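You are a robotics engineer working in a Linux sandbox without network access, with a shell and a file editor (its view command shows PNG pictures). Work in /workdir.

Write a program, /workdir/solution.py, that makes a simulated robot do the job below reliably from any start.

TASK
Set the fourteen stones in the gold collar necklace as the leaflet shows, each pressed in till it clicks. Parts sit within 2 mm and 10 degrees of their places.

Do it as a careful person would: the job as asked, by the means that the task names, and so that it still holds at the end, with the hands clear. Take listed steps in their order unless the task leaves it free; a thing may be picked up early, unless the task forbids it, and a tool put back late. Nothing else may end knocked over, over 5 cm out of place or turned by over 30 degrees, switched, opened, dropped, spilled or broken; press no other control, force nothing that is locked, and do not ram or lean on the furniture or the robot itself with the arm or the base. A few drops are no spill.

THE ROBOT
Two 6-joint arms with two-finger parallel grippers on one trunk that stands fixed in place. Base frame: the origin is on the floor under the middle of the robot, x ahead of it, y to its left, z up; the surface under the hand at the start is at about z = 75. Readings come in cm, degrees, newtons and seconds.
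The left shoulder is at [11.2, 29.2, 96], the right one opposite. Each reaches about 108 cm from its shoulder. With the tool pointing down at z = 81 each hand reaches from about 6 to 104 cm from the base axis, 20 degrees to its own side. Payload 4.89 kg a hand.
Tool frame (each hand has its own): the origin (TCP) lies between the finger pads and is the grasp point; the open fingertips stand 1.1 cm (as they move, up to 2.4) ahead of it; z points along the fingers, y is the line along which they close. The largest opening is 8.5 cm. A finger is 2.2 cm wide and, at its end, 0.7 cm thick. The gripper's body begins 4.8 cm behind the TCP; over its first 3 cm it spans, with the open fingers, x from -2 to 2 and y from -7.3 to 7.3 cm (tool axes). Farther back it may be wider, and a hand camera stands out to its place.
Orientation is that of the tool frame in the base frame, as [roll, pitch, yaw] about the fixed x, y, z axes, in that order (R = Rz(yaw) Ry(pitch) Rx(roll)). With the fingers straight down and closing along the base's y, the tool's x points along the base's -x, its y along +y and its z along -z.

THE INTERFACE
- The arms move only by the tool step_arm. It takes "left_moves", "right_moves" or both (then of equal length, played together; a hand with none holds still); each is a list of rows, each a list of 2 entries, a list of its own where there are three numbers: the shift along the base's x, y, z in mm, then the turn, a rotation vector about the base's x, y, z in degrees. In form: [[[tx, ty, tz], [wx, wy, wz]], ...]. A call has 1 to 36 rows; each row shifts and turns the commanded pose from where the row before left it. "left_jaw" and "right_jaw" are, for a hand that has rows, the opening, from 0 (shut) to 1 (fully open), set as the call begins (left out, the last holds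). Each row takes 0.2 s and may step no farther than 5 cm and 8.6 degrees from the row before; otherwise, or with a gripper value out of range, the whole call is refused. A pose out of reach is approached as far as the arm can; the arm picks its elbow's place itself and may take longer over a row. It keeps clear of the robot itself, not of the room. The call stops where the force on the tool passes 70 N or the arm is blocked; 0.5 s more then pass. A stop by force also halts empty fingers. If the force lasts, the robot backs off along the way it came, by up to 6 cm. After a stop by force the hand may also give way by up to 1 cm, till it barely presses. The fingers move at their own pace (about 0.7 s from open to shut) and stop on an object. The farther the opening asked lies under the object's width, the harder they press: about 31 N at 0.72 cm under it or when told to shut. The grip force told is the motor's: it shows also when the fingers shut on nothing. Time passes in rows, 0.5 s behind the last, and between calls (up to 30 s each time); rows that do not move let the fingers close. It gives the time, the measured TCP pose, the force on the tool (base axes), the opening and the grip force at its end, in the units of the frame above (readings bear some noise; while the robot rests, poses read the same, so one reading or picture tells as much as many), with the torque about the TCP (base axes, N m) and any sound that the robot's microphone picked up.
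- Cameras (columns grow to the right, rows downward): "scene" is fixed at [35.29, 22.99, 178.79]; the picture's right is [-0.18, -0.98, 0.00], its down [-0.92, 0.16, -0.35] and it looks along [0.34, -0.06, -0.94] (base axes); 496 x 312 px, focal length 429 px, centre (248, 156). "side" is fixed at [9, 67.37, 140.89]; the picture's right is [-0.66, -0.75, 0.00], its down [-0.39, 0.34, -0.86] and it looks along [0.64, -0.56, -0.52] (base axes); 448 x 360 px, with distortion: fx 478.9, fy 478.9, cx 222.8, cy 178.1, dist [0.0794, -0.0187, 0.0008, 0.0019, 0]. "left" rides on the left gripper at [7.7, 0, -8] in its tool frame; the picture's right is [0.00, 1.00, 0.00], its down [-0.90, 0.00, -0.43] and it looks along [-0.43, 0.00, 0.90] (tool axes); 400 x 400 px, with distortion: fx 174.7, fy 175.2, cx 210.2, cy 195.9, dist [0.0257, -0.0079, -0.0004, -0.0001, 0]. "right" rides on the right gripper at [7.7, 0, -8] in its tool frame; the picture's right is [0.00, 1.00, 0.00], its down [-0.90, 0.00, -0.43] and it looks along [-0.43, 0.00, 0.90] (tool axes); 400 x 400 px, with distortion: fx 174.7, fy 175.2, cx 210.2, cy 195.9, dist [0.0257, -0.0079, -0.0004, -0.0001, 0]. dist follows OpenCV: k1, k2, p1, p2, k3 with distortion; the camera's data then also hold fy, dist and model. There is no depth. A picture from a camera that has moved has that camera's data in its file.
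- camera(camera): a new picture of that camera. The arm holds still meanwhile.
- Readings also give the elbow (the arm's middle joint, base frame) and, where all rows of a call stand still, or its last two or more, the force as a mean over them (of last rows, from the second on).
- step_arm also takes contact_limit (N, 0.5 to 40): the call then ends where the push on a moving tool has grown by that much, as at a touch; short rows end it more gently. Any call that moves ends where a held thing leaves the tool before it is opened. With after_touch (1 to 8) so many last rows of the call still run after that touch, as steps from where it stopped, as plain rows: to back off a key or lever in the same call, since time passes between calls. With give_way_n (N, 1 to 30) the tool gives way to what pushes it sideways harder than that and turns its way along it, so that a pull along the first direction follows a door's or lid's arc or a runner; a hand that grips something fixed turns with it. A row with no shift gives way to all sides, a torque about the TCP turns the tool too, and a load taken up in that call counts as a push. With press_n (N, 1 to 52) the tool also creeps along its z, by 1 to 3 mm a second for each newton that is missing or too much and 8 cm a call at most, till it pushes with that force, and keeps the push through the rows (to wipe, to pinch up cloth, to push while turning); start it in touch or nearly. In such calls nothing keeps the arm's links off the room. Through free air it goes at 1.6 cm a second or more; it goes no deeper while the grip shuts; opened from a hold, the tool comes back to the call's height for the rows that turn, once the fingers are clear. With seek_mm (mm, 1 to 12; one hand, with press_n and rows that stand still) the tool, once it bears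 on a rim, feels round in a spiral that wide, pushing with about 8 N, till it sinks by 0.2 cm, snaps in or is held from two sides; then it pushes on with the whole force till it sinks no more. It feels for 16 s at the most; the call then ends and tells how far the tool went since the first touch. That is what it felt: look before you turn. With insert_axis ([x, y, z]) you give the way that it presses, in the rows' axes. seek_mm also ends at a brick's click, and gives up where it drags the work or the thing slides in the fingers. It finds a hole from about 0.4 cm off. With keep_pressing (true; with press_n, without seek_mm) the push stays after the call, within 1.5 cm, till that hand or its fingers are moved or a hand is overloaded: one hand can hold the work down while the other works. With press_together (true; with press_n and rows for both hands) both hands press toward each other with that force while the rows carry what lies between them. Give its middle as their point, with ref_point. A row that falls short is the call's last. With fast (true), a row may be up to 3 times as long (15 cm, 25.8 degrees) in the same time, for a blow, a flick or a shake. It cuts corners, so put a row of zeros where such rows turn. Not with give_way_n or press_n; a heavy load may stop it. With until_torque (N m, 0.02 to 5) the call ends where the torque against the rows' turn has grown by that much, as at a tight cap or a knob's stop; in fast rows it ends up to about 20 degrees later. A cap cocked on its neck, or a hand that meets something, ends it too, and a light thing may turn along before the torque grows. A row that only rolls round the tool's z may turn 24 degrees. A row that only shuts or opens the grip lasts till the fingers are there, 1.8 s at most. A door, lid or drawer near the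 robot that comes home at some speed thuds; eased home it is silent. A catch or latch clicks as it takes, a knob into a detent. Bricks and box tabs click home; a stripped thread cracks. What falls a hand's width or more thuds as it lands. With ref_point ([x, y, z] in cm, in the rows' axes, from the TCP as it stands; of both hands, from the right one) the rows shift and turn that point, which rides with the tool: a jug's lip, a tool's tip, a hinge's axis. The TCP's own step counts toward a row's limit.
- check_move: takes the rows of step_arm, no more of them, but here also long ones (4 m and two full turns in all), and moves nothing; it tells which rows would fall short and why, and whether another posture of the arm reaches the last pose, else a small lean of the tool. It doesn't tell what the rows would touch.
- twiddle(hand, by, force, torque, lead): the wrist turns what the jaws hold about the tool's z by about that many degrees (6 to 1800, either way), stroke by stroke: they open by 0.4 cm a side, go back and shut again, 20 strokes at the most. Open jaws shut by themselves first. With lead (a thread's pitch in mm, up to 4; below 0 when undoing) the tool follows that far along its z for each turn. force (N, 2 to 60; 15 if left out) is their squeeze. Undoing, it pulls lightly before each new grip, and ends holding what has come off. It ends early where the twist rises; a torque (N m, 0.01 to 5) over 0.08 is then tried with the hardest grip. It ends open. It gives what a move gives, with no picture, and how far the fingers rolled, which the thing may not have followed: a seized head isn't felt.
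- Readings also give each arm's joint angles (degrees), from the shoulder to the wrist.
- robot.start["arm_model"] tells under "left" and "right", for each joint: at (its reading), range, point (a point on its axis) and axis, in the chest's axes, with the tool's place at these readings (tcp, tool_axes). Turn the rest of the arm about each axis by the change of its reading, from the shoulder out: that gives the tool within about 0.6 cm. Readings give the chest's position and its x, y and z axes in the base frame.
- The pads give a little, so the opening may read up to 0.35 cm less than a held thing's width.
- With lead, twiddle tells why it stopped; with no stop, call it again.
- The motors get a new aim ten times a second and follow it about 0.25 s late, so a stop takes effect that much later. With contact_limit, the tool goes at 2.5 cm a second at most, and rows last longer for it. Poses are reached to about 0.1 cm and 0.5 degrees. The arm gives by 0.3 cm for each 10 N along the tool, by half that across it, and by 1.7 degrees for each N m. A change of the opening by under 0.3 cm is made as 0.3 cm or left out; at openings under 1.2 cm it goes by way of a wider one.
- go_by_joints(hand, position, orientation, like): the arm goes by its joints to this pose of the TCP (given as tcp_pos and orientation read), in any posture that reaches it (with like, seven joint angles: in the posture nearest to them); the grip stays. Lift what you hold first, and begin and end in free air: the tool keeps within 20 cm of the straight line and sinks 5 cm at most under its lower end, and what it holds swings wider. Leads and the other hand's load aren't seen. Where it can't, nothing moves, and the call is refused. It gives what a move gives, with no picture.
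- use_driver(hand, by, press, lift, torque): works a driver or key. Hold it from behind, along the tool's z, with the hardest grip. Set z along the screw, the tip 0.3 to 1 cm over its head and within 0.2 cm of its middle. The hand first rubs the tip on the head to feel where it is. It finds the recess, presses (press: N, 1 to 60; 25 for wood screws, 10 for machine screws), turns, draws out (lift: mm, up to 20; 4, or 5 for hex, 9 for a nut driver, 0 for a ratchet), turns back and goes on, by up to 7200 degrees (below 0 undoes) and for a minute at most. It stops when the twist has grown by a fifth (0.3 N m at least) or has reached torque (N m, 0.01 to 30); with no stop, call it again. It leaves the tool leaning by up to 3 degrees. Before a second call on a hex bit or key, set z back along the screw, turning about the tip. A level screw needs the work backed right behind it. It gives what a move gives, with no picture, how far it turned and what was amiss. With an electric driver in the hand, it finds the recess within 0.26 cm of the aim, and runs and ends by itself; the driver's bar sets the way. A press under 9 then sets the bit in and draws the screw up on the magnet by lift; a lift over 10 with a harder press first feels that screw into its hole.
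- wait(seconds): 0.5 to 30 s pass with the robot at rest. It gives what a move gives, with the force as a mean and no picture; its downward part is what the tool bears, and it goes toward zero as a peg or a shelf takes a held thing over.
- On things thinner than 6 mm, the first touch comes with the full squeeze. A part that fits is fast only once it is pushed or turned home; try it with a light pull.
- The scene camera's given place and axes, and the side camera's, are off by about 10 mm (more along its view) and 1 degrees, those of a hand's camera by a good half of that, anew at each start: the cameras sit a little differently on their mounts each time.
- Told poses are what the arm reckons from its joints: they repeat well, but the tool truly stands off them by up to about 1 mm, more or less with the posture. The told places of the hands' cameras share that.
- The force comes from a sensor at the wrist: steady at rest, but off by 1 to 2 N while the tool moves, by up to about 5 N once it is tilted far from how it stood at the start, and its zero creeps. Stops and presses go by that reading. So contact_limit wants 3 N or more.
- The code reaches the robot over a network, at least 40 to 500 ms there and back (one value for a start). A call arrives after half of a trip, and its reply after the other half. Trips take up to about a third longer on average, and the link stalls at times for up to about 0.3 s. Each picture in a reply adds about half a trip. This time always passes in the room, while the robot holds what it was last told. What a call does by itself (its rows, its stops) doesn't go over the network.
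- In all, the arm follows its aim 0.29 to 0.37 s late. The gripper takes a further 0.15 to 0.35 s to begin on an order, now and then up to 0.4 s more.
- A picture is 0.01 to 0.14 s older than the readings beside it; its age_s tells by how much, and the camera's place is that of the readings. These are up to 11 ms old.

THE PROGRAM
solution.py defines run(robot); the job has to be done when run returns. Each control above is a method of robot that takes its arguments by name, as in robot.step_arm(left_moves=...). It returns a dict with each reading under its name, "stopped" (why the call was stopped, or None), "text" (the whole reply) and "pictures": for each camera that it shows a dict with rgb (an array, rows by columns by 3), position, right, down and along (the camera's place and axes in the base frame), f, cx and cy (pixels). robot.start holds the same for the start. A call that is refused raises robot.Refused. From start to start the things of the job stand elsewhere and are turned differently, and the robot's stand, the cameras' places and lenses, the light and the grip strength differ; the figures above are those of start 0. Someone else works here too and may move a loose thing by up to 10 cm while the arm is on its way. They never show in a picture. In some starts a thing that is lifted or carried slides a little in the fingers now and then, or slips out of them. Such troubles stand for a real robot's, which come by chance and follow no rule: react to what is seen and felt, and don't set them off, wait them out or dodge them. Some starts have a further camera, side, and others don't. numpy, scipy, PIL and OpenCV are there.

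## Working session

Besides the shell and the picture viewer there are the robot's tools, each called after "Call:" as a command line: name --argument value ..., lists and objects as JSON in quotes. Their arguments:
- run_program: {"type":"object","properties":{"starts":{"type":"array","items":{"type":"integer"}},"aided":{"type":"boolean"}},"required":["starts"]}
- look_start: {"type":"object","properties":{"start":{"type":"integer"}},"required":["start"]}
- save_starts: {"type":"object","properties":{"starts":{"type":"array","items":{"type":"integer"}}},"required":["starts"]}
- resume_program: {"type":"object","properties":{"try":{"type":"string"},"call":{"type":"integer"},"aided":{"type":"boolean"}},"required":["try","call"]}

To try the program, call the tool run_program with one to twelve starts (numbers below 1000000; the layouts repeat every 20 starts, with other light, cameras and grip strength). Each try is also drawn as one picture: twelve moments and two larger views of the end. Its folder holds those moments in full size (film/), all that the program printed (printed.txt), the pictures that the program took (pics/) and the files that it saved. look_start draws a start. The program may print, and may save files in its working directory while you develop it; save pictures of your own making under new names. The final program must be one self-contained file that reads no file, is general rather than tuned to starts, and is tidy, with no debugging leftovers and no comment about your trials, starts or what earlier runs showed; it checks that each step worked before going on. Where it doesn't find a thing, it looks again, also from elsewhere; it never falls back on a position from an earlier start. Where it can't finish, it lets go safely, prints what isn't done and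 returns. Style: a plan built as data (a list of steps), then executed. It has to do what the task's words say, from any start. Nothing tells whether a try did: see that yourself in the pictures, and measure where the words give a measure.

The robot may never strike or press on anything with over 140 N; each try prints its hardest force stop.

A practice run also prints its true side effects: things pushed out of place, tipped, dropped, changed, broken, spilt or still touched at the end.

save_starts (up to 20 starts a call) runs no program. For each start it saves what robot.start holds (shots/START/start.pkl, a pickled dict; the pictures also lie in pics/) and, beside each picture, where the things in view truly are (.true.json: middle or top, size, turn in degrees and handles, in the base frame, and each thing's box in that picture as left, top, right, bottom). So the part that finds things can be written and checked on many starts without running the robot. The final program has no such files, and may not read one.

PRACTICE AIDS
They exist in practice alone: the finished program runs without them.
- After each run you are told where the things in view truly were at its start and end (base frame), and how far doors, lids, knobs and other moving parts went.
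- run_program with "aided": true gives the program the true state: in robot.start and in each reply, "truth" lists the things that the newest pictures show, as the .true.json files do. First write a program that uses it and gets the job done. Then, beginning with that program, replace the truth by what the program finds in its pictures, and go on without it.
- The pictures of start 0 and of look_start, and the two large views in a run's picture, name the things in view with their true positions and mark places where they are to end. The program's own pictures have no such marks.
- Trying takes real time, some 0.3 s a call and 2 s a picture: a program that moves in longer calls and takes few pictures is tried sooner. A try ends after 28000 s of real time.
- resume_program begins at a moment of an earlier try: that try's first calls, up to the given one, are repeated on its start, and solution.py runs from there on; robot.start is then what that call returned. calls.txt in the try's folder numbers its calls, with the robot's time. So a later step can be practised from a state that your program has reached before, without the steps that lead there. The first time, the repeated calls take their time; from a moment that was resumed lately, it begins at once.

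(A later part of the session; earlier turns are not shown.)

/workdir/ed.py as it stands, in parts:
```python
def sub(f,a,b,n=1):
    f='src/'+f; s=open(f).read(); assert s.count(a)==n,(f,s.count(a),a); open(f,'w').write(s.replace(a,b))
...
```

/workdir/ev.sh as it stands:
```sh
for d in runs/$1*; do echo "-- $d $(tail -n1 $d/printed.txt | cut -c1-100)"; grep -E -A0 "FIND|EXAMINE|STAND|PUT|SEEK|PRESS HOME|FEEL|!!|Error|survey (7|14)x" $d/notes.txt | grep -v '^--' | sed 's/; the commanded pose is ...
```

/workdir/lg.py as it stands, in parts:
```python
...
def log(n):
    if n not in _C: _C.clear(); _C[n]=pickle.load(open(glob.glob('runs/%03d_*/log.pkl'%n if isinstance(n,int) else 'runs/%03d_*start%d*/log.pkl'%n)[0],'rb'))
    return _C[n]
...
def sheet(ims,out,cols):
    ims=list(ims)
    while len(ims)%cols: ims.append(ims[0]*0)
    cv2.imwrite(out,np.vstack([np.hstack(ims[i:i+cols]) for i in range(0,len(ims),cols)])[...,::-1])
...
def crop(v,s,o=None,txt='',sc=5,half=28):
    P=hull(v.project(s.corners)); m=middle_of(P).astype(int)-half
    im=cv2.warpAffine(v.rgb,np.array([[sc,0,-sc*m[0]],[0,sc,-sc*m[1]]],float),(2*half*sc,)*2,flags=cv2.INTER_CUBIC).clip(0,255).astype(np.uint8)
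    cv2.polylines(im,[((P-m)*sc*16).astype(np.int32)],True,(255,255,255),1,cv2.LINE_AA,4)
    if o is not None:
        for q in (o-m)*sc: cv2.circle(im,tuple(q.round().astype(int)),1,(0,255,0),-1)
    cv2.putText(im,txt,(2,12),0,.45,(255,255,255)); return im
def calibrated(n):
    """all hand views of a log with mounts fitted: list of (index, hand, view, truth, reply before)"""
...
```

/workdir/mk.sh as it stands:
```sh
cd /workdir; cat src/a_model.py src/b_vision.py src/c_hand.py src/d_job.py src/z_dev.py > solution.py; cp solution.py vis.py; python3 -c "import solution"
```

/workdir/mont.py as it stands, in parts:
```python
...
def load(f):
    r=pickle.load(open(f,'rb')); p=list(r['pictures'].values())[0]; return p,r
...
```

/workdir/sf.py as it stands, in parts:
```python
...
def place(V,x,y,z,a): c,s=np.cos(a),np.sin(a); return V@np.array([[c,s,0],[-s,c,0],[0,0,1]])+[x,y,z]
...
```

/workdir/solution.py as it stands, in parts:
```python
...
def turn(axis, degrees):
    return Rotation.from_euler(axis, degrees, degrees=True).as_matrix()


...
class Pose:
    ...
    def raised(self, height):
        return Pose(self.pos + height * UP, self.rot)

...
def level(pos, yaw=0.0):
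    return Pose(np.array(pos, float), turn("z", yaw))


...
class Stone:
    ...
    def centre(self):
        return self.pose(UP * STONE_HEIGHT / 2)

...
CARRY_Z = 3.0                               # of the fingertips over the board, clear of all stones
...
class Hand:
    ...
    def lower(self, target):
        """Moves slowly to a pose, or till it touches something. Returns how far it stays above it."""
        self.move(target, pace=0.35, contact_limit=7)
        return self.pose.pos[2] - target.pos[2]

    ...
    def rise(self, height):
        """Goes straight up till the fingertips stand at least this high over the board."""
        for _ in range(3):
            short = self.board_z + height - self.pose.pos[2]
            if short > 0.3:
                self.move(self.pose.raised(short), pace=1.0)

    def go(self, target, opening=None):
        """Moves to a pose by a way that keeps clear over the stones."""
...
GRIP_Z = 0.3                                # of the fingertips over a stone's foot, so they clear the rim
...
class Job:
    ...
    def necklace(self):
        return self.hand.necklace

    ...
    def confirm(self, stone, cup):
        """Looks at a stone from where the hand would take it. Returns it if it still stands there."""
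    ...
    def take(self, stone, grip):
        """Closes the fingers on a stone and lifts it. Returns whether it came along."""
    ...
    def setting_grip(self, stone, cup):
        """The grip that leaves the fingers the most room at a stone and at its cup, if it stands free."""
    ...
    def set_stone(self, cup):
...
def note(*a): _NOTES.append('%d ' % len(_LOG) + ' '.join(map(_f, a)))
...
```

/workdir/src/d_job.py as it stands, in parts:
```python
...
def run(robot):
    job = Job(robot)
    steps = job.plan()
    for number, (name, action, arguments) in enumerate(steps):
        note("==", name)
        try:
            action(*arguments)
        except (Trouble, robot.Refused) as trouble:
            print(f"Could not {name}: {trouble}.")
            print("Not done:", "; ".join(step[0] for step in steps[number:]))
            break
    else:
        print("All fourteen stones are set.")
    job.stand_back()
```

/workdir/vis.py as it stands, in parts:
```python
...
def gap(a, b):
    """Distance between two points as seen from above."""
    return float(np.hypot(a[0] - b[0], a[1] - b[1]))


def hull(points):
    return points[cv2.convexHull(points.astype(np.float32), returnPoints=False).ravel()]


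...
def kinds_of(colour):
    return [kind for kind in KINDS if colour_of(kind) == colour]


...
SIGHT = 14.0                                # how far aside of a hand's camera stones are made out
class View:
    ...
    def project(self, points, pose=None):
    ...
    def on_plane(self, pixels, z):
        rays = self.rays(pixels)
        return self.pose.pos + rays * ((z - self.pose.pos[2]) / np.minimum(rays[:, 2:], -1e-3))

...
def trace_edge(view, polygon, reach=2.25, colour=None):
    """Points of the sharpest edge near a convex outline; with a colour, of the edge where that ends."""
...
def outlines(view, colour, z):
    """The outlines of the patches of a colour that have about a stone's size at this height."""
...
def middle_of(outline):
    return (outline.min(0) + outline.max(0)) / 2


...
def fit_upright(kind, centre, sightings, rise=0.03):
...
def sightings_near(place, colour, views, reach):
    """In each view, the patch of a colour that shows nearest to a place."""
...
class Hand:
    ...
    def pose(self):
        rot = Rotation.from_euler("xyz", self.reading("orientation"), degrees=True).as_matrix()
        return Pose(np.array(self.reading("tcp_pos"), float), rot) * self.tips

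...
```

View /workdir/v/a.png

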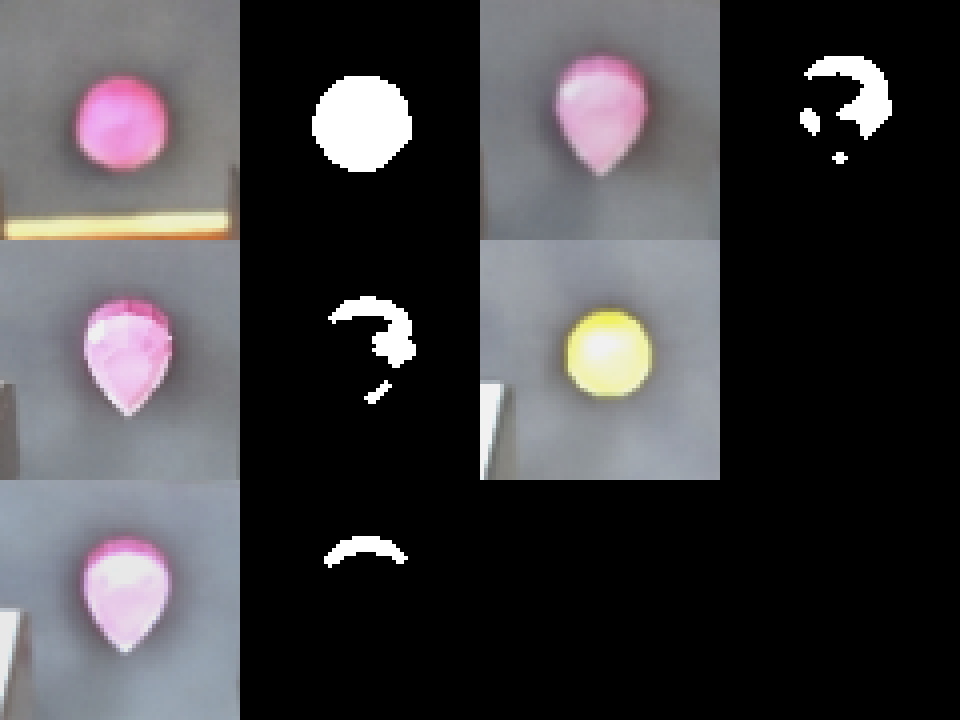

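```bash
cd /workdir && cat > t20.py <<'E'
from lg import *
import vis
V,N=calibrated((12,105)); i,h,v,T=[x for x in V if x[0]==75][0]
c=np.array([81.7,8.5,78.1]); S=sightings_near(c,'pink',[v],1); o=S[0][1]
ims=[]
ce=v.on_plane(middle_of(o),N[h][1].pos[2]+.5)[0]
r=vis.retrace
for kind in kinds_of('pink'):
    vis.retrace=lambda s,*a:s
    s=fit_upright(kind,ce,S); ims.append(crop(v,s,o,'%.2f'%s.misfit))
    vis.retrace=r
    o2=trace_edge(v,hull(v.project(s.corners)))
    s=fit_upright(kind,ce,S); ims.append(crop(v,s,o2,'%.2f'%s.misfit))
sheet(ims,'v/a.png',4)
E
OMP_NUM_THREADS=1 python3 t20.py
```

```text
(no output)
```

View /workdir/v/a.png

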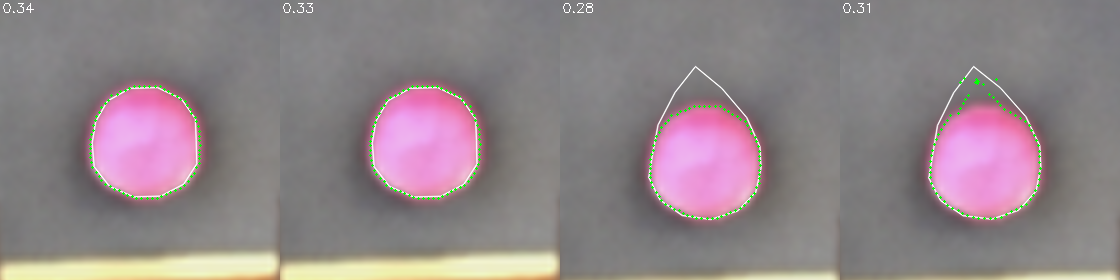

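```bash
cd /workdir && cat > t21.py <<'E'
from lg import *
import sys
runs=[(12,s) for s in (100,101,102,104,105,106,107,108,111,112,114,117)]+[(11,s) for s in (23,29,30,33,38,43,49,50)]
out=[]
for n in runs[int(sys.argv[1])::2]:
    V,N=calibrated(n)
    for i,h,v,T in V[5:6]+V[11:12]+V[12:26:2]:
        z=N[h][1].pos[2]
        for col in ('pink','purple','teal'):
            for o in outlines(v,col,z):
                c=v.on_plane(middle_of(o),z+.5)[0]
                t=[t for t in T if t['name'].startswith(col) and t['name'].endswith('stone') and gap(t['centre'],c)<1 and t['centre'][2]<78.15 and t['tilt']<5]
                if not t or gap(c,v.pose.pos)>SIGHT: continue
                F=[fit_upright(k,c,[(v,o)]) for k in kinds_of(col)]
                A=lambda p:cv2.contourArea(hull(p).astype(np.float32))
                out.append((n,i,t[0]['name'][:-6],[(s.kind,s.misfit,np.log(A(v.project(s.corners))/A(o))) for s in F]))
pickle.dump(out,open('kinds%s.pkl'%sys.argv[1],'wb'))
E
export OMP_NUM_THREADS=1; (python3 t21.py 0 & python3 t21.py 1; wait); python3 - <<'E'
import pickle,numpy as np
O=pickle.load(open('/workdir/kinds0.pkl','rb'))+pickle.load(open('/workdir/kinds1.pkl','rb'))
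print(len(O))
for g in (0,.5,1,2,3):
    bad=[];mar=[]
    for n,i,t,F in O:
        b=min(F,key=lambda f:f[1]+g*abs(f[2]))
        if b[1]<.75:
            mar.append(min(f[1]+g*abs(f[2]) for f in F if f[0]!=t)-[f[1]+g*abs(f[2]) for f in F if f[0]==t][0])
            if b[0]!=t: bad.append((n[1],i,t,b[0].split()[1],round(b[1],2),round(float(b[2]),2)))
    print(g,len(bad),(np.array(mar)<.1).sum(),bad[:9])
print(np.percentile([f[2] for n,i,t,F in O for f in F if f[0]==t],[1,10,50,90,99]))
E
```

```text
779
0 5 9 [(105, 75, 'pink round', 'teardrop', 0.31, 0.18), (105, 87, 'teal oval', 'square', 0.58, -0.04), (30, 56, 'pink teardrop', 'round', 0.74, 0.04), (117, 133, 'teal oval', 'teardrop', 0.63, 0.68), (50, 120, 'pink teardrop', 'round', 0.69, 0.27)]
0.5 4 7 [(105, 87, 'teal oval', 'square', 0.58, -0.04), (30, 56, 'pink teardrop', 'round', 0.74, 0.04), (117, 133, 'teal oval', 'teardrop', 0.63, 0.68), (50, 120, 'pink teardrop', 'round', 0.69, 0.27)]
1 4 6 [(105, 87, 'teal oval', 'square', 0.58, -0.04), (30, 56, 'pink teardrop', 'round', 0.74, 0.04), (117, 133, 'teal oval', 'teardrop', 0.63, 0.68), (50, 120, 'pink teardrop', 'round', 0.69, 0.27)]
2 3 6 [(105, 87, 'teal oval', 'square', 0.58, -0.04), (30, 56, 'pink teardrop', 'round', 0.74, 0.04), (50, 120, 'pink teardrop', 'round', 0.69, 0.27)]
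3 4 5 [(105, 87, 'teal oval', 'square', 0.58, -0.04), (30, 56, 'pink teardrop', 'round', 0.74, 0.04), (106, 130, 'pink teardrop', 'round', 0.71, 0.24), (50, 120, 'pink teardrop', 'round', 0.69, 0.27)]
[-4.76088471e-02 -2.25311814e-02 -6.33674697e-04  4.09363192e-02
  1.17271891e+00]
```

```bash
cd /workdir && cat > src/z_scen.py <<'E'

_SCEN = {
 (73, 8): [("pink round", -1, (-17, -12, -2.6)), ("purple oblong", -1, (-1, 1, .8)), ("teal square", 1, (-5, 27.5, -2.6))],
 (73, -7): [("yellow round", -1, (-4.5, -6.5, .5)), ("yellow round", 1, (-1.5, 8.0, .35))],
 (68, -12): [("yellow round", 1, (-8.0, 5.0, .55)), ("yellow round", -1, (-17, -14, -2.6))],
 (63, 8): [("teal oval", 1, (-15.8, 14, -2.6)), ("yellow round", -1, (-2, -4, .8)), ("pink teardrop", -1, (-4, -26.5, -1.2))],
}
def _scenario(self):
    key = min(_SCEN, key=lambda k: gap(k, self.necklace.pos)); todo = []
    for kind, side, spot in _SCEN[key]:
        stone = max((s for s in self.loose if s.kind == kind), key=lambda s: side * s.centre[1])
        cup = max((c for c in self.cups if c.kind == kind), key=lambda c: side * c.place[1])
        self.loose.remove(stone); stone = self.confirm(stone, cup) or stone
        self.loose = [o for o in self.loose if gap(o.centre, stone.centre) > 1]
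        grip = self.setting_grip(stone, cup); hand = self.hand
        self.take(stone, grip)
        target = level(self.necklace(spot)).raised(GRIP_Z)
        hand.go(target.raised(1)); hand.lower(target); hand.grip(grip.width + .6); hand.rise(CARRY_Z)
        note("!! LAID", kind, target)
        self.loose = [s for s in self.loose if s.kind != kind] + [Stone(kind, Pose(target.pos, turn("x", 30)))] + [s for s in self.loose if s.kind == kind]
        twins = [s for s in self.loose if s.kind == kind]
        if min(twins, key=lambda s: gap(s.centre, self.necklace(cup.place))) is not twins[0]: note("!! twin nearer")
        try: self.set_stone(cup); note("!! DONE", str(cup))
        except Trouble as t: note("!! TROUBLE", str(t))
_plan = Job.plan
Job.plan = lambda self: _plan(self)[:8] + [("scenario", _scenario, (self,))]
E
sh mk.sh && cat src/z_scen.py >> solution.py && python3 -c "import solution"
```

```text
(no output)
```

Call:
run_program --starts '[0,19,14,4]' --aided true

```text
start 0: the program ran to its end; ended at 469 s after 225 calls; force stops 0; side effects: none; picture: runs/013_start0/film.png
truly, at the start (base frame, cm): purple oblong stone middle [71.7, -7.5, 78.1], turned -79.0 degrees; pink round stone middle [76.7, 23.5, 78.1], turned -109.0 degrees; pink round stone middle [76.7, -7.5, 78.1], turned -95.0 degrees; teal square stone middle [66.7, 23.5, 78.1], turned -57.0 degrees; teal square stone middle [61.7, -7.5, 78.1], turned -62.0 degrees; yellow round stone middle [75.2, -13.0, 78.1], turned -66.0 degrees; yellow round stone middle [71.7, 23.5, 78.1], turned -98.0 degrees; teal teardrop stone middle [64.2, 29.0, 78.1], turned -91.0 degrees; purple oval stone middle [64.2, -13.0, 78.1], turned -78.0 degrees; purple oval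 stone middle [75.2, 29.0, 78.1], turned -121.0 degrees; pink teardrop stone middle [61.7, 23.5, 78.1], turned -86.0 degrees; pink teardrop stone middle [69.7, -13.0, 78.1], turned -106.0 degrees; teal oval stone middle [69.7, 29.0, 78.1], turned -63.0 degrees; teal oval stone middle [66.7, -7.5, 78.1], turned -121.0 degrees; necklace frame middle [69.4, 8.0, 77.8], turned -90.0 degrees; necklace board middle [69.2, 8.0, 76.7], turned -90.0 degrees
truly, at the end (base frame, cm): purple oblong stone middle [65.5, 8.0, 78.3], turned -90.0 degrees; pink round stone middle [76.7, 23.5, 78.1], turned -109.0 degrees; pink round stone middle [66.2, 4.4, 78.3], turned -90.0 degrees; teal square stone middle [68.3, 14.5, 78.3], turned 0.0 degrees; teal square stone middle [61.7, -7.5, 78.1], turned -62.0 degrees; yellow round stone middle [75.2, -13.0, 78.1], turned -66.0 degrees; yellow round stone middle [71.7, 23.5, 78.1], turned -98.0 degrees; teal teardrop stone middle [64.2, 29.0, 78.1], turned -91.0 degrees; purple oval stone middle [64.2, -13.0, 78.1], turned -78.0 degrees; purple oval stone middle [75.2, 29.0, 78.1], turned -121.0 degrees; pink teardrop stone middle [61.7, 23.5, 78.1], turned -86.0 degrees; pink teardrop stone middle [69.7, -13.0, 78.1], turned -106.0 degrees; teal oval stone middle [69.7, 29.0, 78.1], turned -63.0 degrees; teal oval stone middle [66.7, -7.5, 78.1], turned -121.0 degrees; scarf middle [51.4, -49.4, 77.3], its own corners [[48.5, -52.1, 75.5], [43.5, -58.0, 79.7], [44.7, -40.8, 75.0], [54.9, -39.1, 75.0]], 23% lying open; bracelet sleeve middle [69.6, -41.5, 75.6], turned -90.0 degrees
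truly, parts that move: label printer print button slides from 0 (shut) to 2 (open) mm: -0 at the start, -0 to -0 on the way, -0 at the end
All fourteen stones are set.

start 19: the program ran to its end; ended at 227 s after 120 calls; force stops 0; side effects: none; picture: runs/013_start19/film.png
truly, at the start (base frame, cm): purple oblong stone middle [71.7, -22.5, 78.1], turned -79.0 degrees; pink round stone middle [76.7, 8.5, 78.1], turned -109.0 degrees; pink round stone middle [76.7, -22.5, 78.1], turned -95.0 degrees; teal square stone middle [66.7, 8.5, 78.1], turned -57.0 degrees; teal square stone middle [61.7, -22.5, 78.1], turned -62.0 degrees; yellow round stone middle [75.2, -28.0, 78.1], turned -66.0 degrees; yellow round stone middle [71.7, 8.5, 78.1], turned -98.0 degrees; teal teardrop stone middle [64.2, 14.0, 78.1], turned -91.0 degrees; purple oval stone middle [64.2, -28.0, 78.1], turned -78.0 degrees; purple oval stone middle [75.2, 14.0, 78.1], turned -121.0 degrees; pink teardrop stone middle [61.7, 8.5, 78.1], turned -86.0 degrees; pink teardrop stone middle [69.7, -28.0, 78.1], turned -106.0 degrees; teal oval stone middle [69.7, 14.0, 78.1], turned -63.0 degrees; teal oval stone middle [66.7, -22.5, 78.1], turned -121.0 degrees; thank you card middle [70.0, 27.5, 75.0], turned -94.0 degrees; necklace frame middle [69.3, -7.0, 77.8], turned -90.0 degrees
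truly, at the end (base frame, cm): purple oblong stone middle [71.7, -22.5, 78.1], turned -79.0 degrees; pink round stone middle [76.7, 8.5, 78.1], turned -109.0 degrees; pink round stone middle [76.7, -22.5, 78.1], turned -95.0 degrees; teal square stone middle [66.7, 8.5, 78.1], turned -57.0 degrees; teal square stone middle [61.7, -22.5, 78.1], turned -62.0 degrees; yellow round stone middle [71.3, -15.0, 78.3], turned 180.0 degrees; yellow round stone middle [71.3, 1.0, 78.3], turned -104.0 degrees; teal teardrop stone middle [64.2, 14.0, 78.1], turned -91.0 degrees; purple oval stone middle [64.2, -28.0, 78.1], turned -78.0 degrees; purple oval stone middle [75.2, 14.0, 78.1], turned -121.0 degrees; pink teardrop stone middle [61.7, 8.5, 78.1], turned -86.0 degrees; pink teardrop stone middle [69.7, -28.0, 78.1], turned -106.0 degrees; teal oval stone middle [69.7, 14.0, 78.1], turned -63.0 degrees; teal oval stone middle [66.7, -22.5, 78.1], turned -121.0 degrees; order slip middle [64.5, 42.0, 75.0], turned -90.0 degrees; scarf middle [51.4, -64.4, 77.3], its own corners [[48.5, -67.1, 75.5], [43.5, -73.0, 79.7], [44.7, -55.8, 75.0], [54.8, -54.1, 75.0]], 23% lying open
truly, parts that move: label printer print button slides from 0 (shut) to 2 (open) mm: -0 at the start, -0 to -0 on the way, -0 at the end
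All fourteen stones are set.

start 14: the program ran to its end; ended at 389 s after 189 calls; force stops 0; side effects: none; picture: runs/013_start14/film.png
truly, at the start (base frame, cm): purple oblong stone middle [66.7, -27.5, 78.1], turned -79.0 degrees; pink round stone middle [71.7, 3.5, 78.1], turned -109.0 degrees; pink round stone middle [71.7, -27.5, 78.1], turned -95.0 degrees; teal square stone middle [61.7, 3.5, 78.1], turned -57.0 degrees; teal square stone middle [56.7, -27.5, 78.1], turned -62.0 degrees; yellow round stone middle [70.2, -33.0, 78.1], turned -66.0 degrees; yellow round stone middle [66.7, 3.5, 78.1], turned -98.0 degrees; teal teardrop stone middle [59.2, 9.0, 78.1], turned -91.0 degrees; purple oval stone middle [59.2, -33.0, 78.1], turned -78.0 degrees; purple oval stone middle [70.2, 9.0, 78.1], turned -121.0 degrees; pink teardrop stone middle [56.7, 3.5, 78.1], turned -86.0 degrees; pink teardrop stone middle [64.7, -33.0, 78.1], turned -106.0 degrees; teal oval stone middle [64.7, 9.0, 78.1], turned -63.0 degrees; teal oval stone middle [61.7, -27.5, 78.1], turned -121.0 degrees; eyelet press lever middle [86.8, 45.0, 100.5], turned to -0.0 degrees (shut 0.0, open 50.0); code scanner power button middle [93.0, 8.0, 101.4], slid to -0.0 (shut 0.0, open 0.2)
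truly, at the end (base frame, cm): purple oblong stone middle [66.7, -27.5, 78.1], turned -79.0 degrees; pink round stone middle [71.7, 3.5, 78.1], turned -109.0 degrees; pink round stone middle [71.7, -27.5, 78.1], turned -95.0 degrees; teal square stone middle [61.7, 3.5, 78.1], turned -57.0 degrees; teal square stone middle [58.4, -25.0, 78.1], turned -90.0 degrees; yellow round stone middle [66.3, -20.0, 78.3], turned 180.0 degrees; yellow round stone middle [66.3, -4.0, 78.3], turned 1.0 degrees; teal teardrop stone middle [59.2, 9.0, 78.1], turned -91.0 degrees; purple oval stone middle [59.2, -33.0, 78.1], turned -78.0 degrees; purple oval stone middle [70.2, 9.0, 78.1], turned -121.0 degrees; pink teardrop stone middle [56.7, 3.5, 78.1], turned -86.0 degrees; pink teardrop stone middle [64.7, -33.0, 78.1], turned -106.0 degrees; teal oval stone middle [64.7, 9.0, 78.1], turned -63.0 degrees; teal oval stone middle [61.7, -27.5, 78.1], turned -121.0 degrees; flower brooch middle [59.0, 48.0, 75.4], turned 180.0 degrees; order slip middle [59.5, 37.0, 75.0], turned -90.0 degrees
truly, parts that move: eyelet press lever turns from 0 (shut) to 50 (open) degrees: -0 at the start, -0 to -0 on the way, -0 at the end; code scanner power button slides from 0 (shut) to 2 (open) mm: -0 at the start, -0 to -0 on the way, -0 at the end; label printer power button slides from 0 (shut) to 2 (open) mm: -0 at the start, -0 to -0 on the way, -0 at the end
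All fourteen stones are set.

start 4: the program ran to its end; ended at 459 s after 243 calls; force stops 0; side effects: none; picture: runs/013_start4/film.png
truly, at the start (base frame, cm): purple oblong stone middle [61.7, -7.5, 78.1], turned -79.0 degrees; pink round stone middle [66.7, 23.5, 78.1], turned -109.0 degrees; pink round stone middle [66.7, -7.5, 78.1], turned -95.0 degrees; teal square stone middle [56.7, 23.5, 78.1], turned -57.0 degrees; teal square stone middle [51.7, -7.5, 78.1], turned -62.0 degrees; yellow round stone middle [65.2, -13.0, 78.1], turned -66.0 degrees; yellow round stone middle [61.7, 23.5, 78.1], turned -98.0 degrees; teal teardrop stone middle [54.2, 29.0, 78.1], turned -91.0 degrees; purple oval stone middle [54.2, -13.0, 78.1], turned -78.0 degrees; purple oval stone middle [65.2, 29.0, 78.1], turned -121.0 degrees; pink teardrop stone middle [51.7, 23.5, 78.1], turned -86.0 degrees; pink teardrop stone middle [59.7, -13.0, 78.1], turned -106.0 degrees; teal oval stone middle [59.7, 29.0, 78.1], turned -63.0 degrees; teal oval stone middle [56.7, -7.5, 78.1], turned -121.0 degrees; thank you card middle [60.0, 42.5, 75.0], turned -94.0 degrees; order slip middle [54.5, 57.0, 75.0], turned -90.0 degrees
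truly, at the end (base frame, cm): purple oblong stone middle [61.7, -7.5, 78.1], turned -79.0 degrees; pink round stone middle [66.7, 23.5, 78.1], turned -109.0 degrees; pink round stone middle [66.7, -7.5, 78.1], turned -95.0 degrees; teal square stone middle [56.7, 23.5, 78.1], turned -57.0 degrees; teal square stone middle [51.7, -7.5, 78.1], turned -62.0 degrees; yellow round stone middle [61.3, 0.0, 78.3], turned -180.0 degrees; yellow round stone middle [61.7, 23.5, 78.1], turned -98.0 degrees; teal teardrop stone middle [54.2, 29.0, 78.1], turned -91.0 degrees; purple oval stone middle [52.5, -10.5, 78.1], turned -75.0 degrees; purple oval stone middle [65.2, 29.0, 78.1], turned -121.0 degrees; pink teardrop stone middle [51.7, 23.5, 78.1], turned -86.0 degrees; pink teardrop stone middle [53.7, 1.2, 78.3], turned -90.0 degrees; teal oval stone middle [56.2, 17.4, 78.3], turned -89.0 degrees; teal oval stone middle [56.7, -7.5, 78.1], turned -121.0 degrees; scarf middle [41.4, -49.4, 77.3], its own corners [[38.5, -52.1, 75.5], [33.5, -58.0, 79.7], [34.7, -40.8, 75.0], [44.9, -39.1, 75.0]], 23% lying open; bracelet sleeve middle [59.6, -41.5, 75.6], turned -90.0 degrees
truly, parts that move: label printer print button slides from 0 (shut) to 2 (open) mm: -0 at the start, -0 to -0 on the way, -0 at the end
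All fourteen stones are set.
```

```bash
cd /workdir && sh mk.sh; sh ev.sh 013 130 | grep -v "it sank\| PUT \|STAND" | sed 's/} <.*//' | grep -A100 "start14" | cut -c1-110
```

```text
-- runs/013_start14 All fourteen stones are set.
50 !! LAID yellow round <59.78 -7.03 78.38 y-0.0 t0.0>
50 FIND yellow round [59.78 -7.28 77.53]
62 EXAMINE 5 {yellow round <59.84 -6.98 77.55 y-14.5 t0.0> m0.28 true [59.8, -7.0, 78.1] y-15 t0
67 !!  5 (left hand): the held thing left the tool None
69 !!  4 (left hand): the held thing left the tool None
70 FIND yellow round [59.09 -6.71 77.53]
82 EXAMINE 5 {yellow round <59.82 -6.87 77.54 y-13.3 t0.0> m0.26 true [59.8, -6.9, 78.1] y-14 t0
92 FIND yellow round [67.99 0.56 77.53]
104 EXAMINE 5 {yellow round <67.23 1.00 77.55 y-12.8 t0.0> m0.15 true [67.2, 1.0, 78.1] y-12 t0
122 !! DONE left yellow round stone
136 !! LAID yellow round <50.70 -26.17 75.35 y-0.0 t0.0>
136 FIND yellow round [50.70 -26.42 77.65]
148 EXAMINE 5 {yellow round <50.73 -26.36 75.07 y-14.9 t0.0> m0.23 true [50.8, -26.2, 75.5] y15 t0
158 FIND yellow round [69.64 -32.00 77.65]
170 EXAMINE 5 {yellow round <69.86 -32.33 77.69 y13.9 t0.0> m0.32 true [69.9, -32.2, 78.1] y15 t0
187 !! DONE right yellow round stone
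-- runs/013_start19 All fourteen stones are set.
48 !! LAID yellow round <68.23 -13.39 78.37 y-0.0 t0.0>
48 FIND yellow round [68.23 -13.64 77.57]
54 FEEL right teal square stone 1.30
64 FIND yellow round [74.88 -18.16 77.57]
76 EXAMINE 5 {yellow round <75.21 -17.77 77.60 y14.4 t0.0> m0.17 true [75.2, -17.9, 78.1] y15 t0
93 !! DONE right yellow round stone
106 !! LAID yellow round <71.23 0.93 78.17 y-0.0 t0.0>
106 FIND yellow round [71.23 0.68 77.52]
112 FEEL left yellow round stone 1.29
116 PRESS HOME <-1.52 8.02 0.40 y-0.0 t0.0> 1.30 1
118 !! DONE left yellow round stone
-- runs/013_start4 All fourteen stones are set.
50 !! LAID teal oval <46.91 21.91 75.30 y-0.0 t0.0>
50 FIND teal oval [46.91 21.66 77.60]
62 EXAMINE 5 {teal oval <46.98 21.88 74.99 y-9.7 t0.0> m0.43 true [46.9, 21.9, 75.5] y-10 t0
72 FIND teal oval [59.44 28.49 77.60]
84 EXAMINE 5 {teal oval <59.79 28.54 77.62 y-1.5 t0.0> m0.20 true [59.7, 28.6, 78.1] y-2 t0
100 !! DONE left teal oval stone
113 !! LAID yellow round <60.81 3.97 78.64 y-0.0 t0.0>
113 FIND yellow round [60.81 3.72 77.54]
125 EXAMINE 5 {yellow round <60.73 3.83 78.40 y14.9 t0.0> m0.24 true [60.7, 3.9, 78.9] y15 t0
135 FIND yellow round [66.10 -3.05 77.54]
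147 EXAMINE 5 {yellow round <65.32 -3.24 77.59 y5.2 t0.0> m0.22 true [65.3, -3.2, 78.1] y4 t0
164 !! DONE right yellow round stone
175 !! LAID pink teardrop <58.91 -18.57 76.64 y-0.0 t0.0>
175 FIND pink teardrop [58.91 -18.82 77.54]
187 EXAMINE 5 {pink teardrop <59.28 -19.02 75.00 y7.2 t0.0> m0.36 true [59.2, -19.0, 75.5] y7 t0
191 FIND pink teardrop [59.44 -19.50 77.54]
203 EXAMINE 5 {pink teardrop <59.28 -19.02 74.99 y7.6 t0.0> m0.30 true [59.2, -19.0, 75.5] y7 t0
213 FIND pink teardrop [59.42 -12.99 77.54]
225 EXAMINE 5 {pink teardrop <59.45 -13.06 77.61 y7.9 t0.0> m0.27 true [59.4, -13.0, 78.1] y7 t0
241 !! DONE right pink teardrop stone
```

```bash
cd /workdir && python3 - <<'E'
from ed import *
sub('d_job.py','''        except (Trouble, robot.Refused) as trouble:
''','''        except Exception as trouble:        # whatever it is, the hands still have to let go
''')
E
cat > final.sh <<'E'
cd /workdir; cat src/a_model.py src/b_vision.py src/c_hand.py src/d_job.py | grep -v '^ *note(' > solution.py; python3 -c "import solution"; cp solution.py final_copy.py
E
sh mk.sh; sh final.sh; wc solution.py; grep -n "note(\|truth\|pickle\|open(\|DEV\|print(" solution.py; awk 'length>120{print FILENAME": "FNR": "length}' solution.py; python3 -m pyflakes solution.py 2>&1 | head -3; python3 - <<'E'
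import ast,re
s=open('/workdir/solution.py').read(); t=ast.parse(s)
names={n.name for n in ast.walk(t) if isinstance(n,(ast.FunctionDef,ast.ClassDef))}|{n.id for n in ast.walk(t) if isinstance(n,ast.Name) and isinstance(n.ctx,ast.Store)}|{n.attr for n in ast.walk(t) if isinstance(n,ast.Attribute) and isinstance(n.ctx,ast.Store)}|{a.asname or a.name for n in ast.walk(t) if isinstance(n,(ast.Import,ast.ImportFrom)) for a in n.names}
print('once:',[n for n in names if len(re.findall(r'\b%s\b'%n,s))<2])
for f in ast.walk(t):
    if isinstance(f,ast.FunctionDef):
        st={n.id for n in ast.walk(f) if isinstance(n,ast.Name) and isinstance(n.ctx,ast.Store)}|{a.arg for a in f.args.args}; ld={n.id for n in ast.walk(f) if isinstance(n,ast.Name) and isinstance(n.ctx,ast.Load)}
        if st-ld-{'_','self'}: print(f.name,st-ld)
print(re.findall(r'\n{4,}',s), [m.start() for m in re.finditer(r'[^\n]\n\n?# -----',s)])
E
```

```text
 1281  7232 62320 solution.py
1276:            print(f"Could not {name}: {trouble}.")
1277:            print("Not done:", "; ".join(step[0] for step in steps[number:]))
1280:        print("All fourteen stones are set.")
python3.13: No module named pyflakes
once: ['__str__', '__call__', '__mul__']
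['\n\n\n\n'] [571, 25064]
```

```bash
cd /workdir && cat > final.sh <<'E'
cd /workdir; cat src/a_model.py src/b_vision.py src/c_hand.py src/d_job.py | grep -v '^ *note(' | python3 -c "
import sys,re
s=sys.stdin.read(); s=re.sub(r'\n+(# -{30,} (?!the kit))',r'\n\n\n\1',s); s=re.sub(r'\n{4,}','\n\n\n',s); sys.stdout.write(s.rstrip()+'\n')" > solution.py; python3 -c "import solution"; cp solution.py final_copy.py
E
sh final.sh; md5sum solution.py; tail -22 solution.py
```

```text
779e888cbfee653b7e6e232a5eb8b411  solution.py
        """Leaves nothing in the fingers and takes both hands away from the work."""
        hand = self.hand
        if hand.holds:
            hand.lower(hand.pose.raised(hand.board_z + GRIP_Z - hand.pose.pos[2]))
            hand.grip(hand.reading("width") + RELEASE)
        for hand in self.hands:
            hand.withdraw()


def run(robot):
    job = Job(robot)
    steps = job.plan()
    for number, (name, action, arguments) in enumerate(steps):
        try:
            action(*arguments)
        except Exception as trouble:        # whatever it is, the hands still have to let go
            print(f"Could not {name}: {trouble}.")
            print("Not done:", "; ".join(step[0] for step in steps[number:]))
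            break
    else:
        print("All fourteen stones are set.")
    job.stand_back()
```

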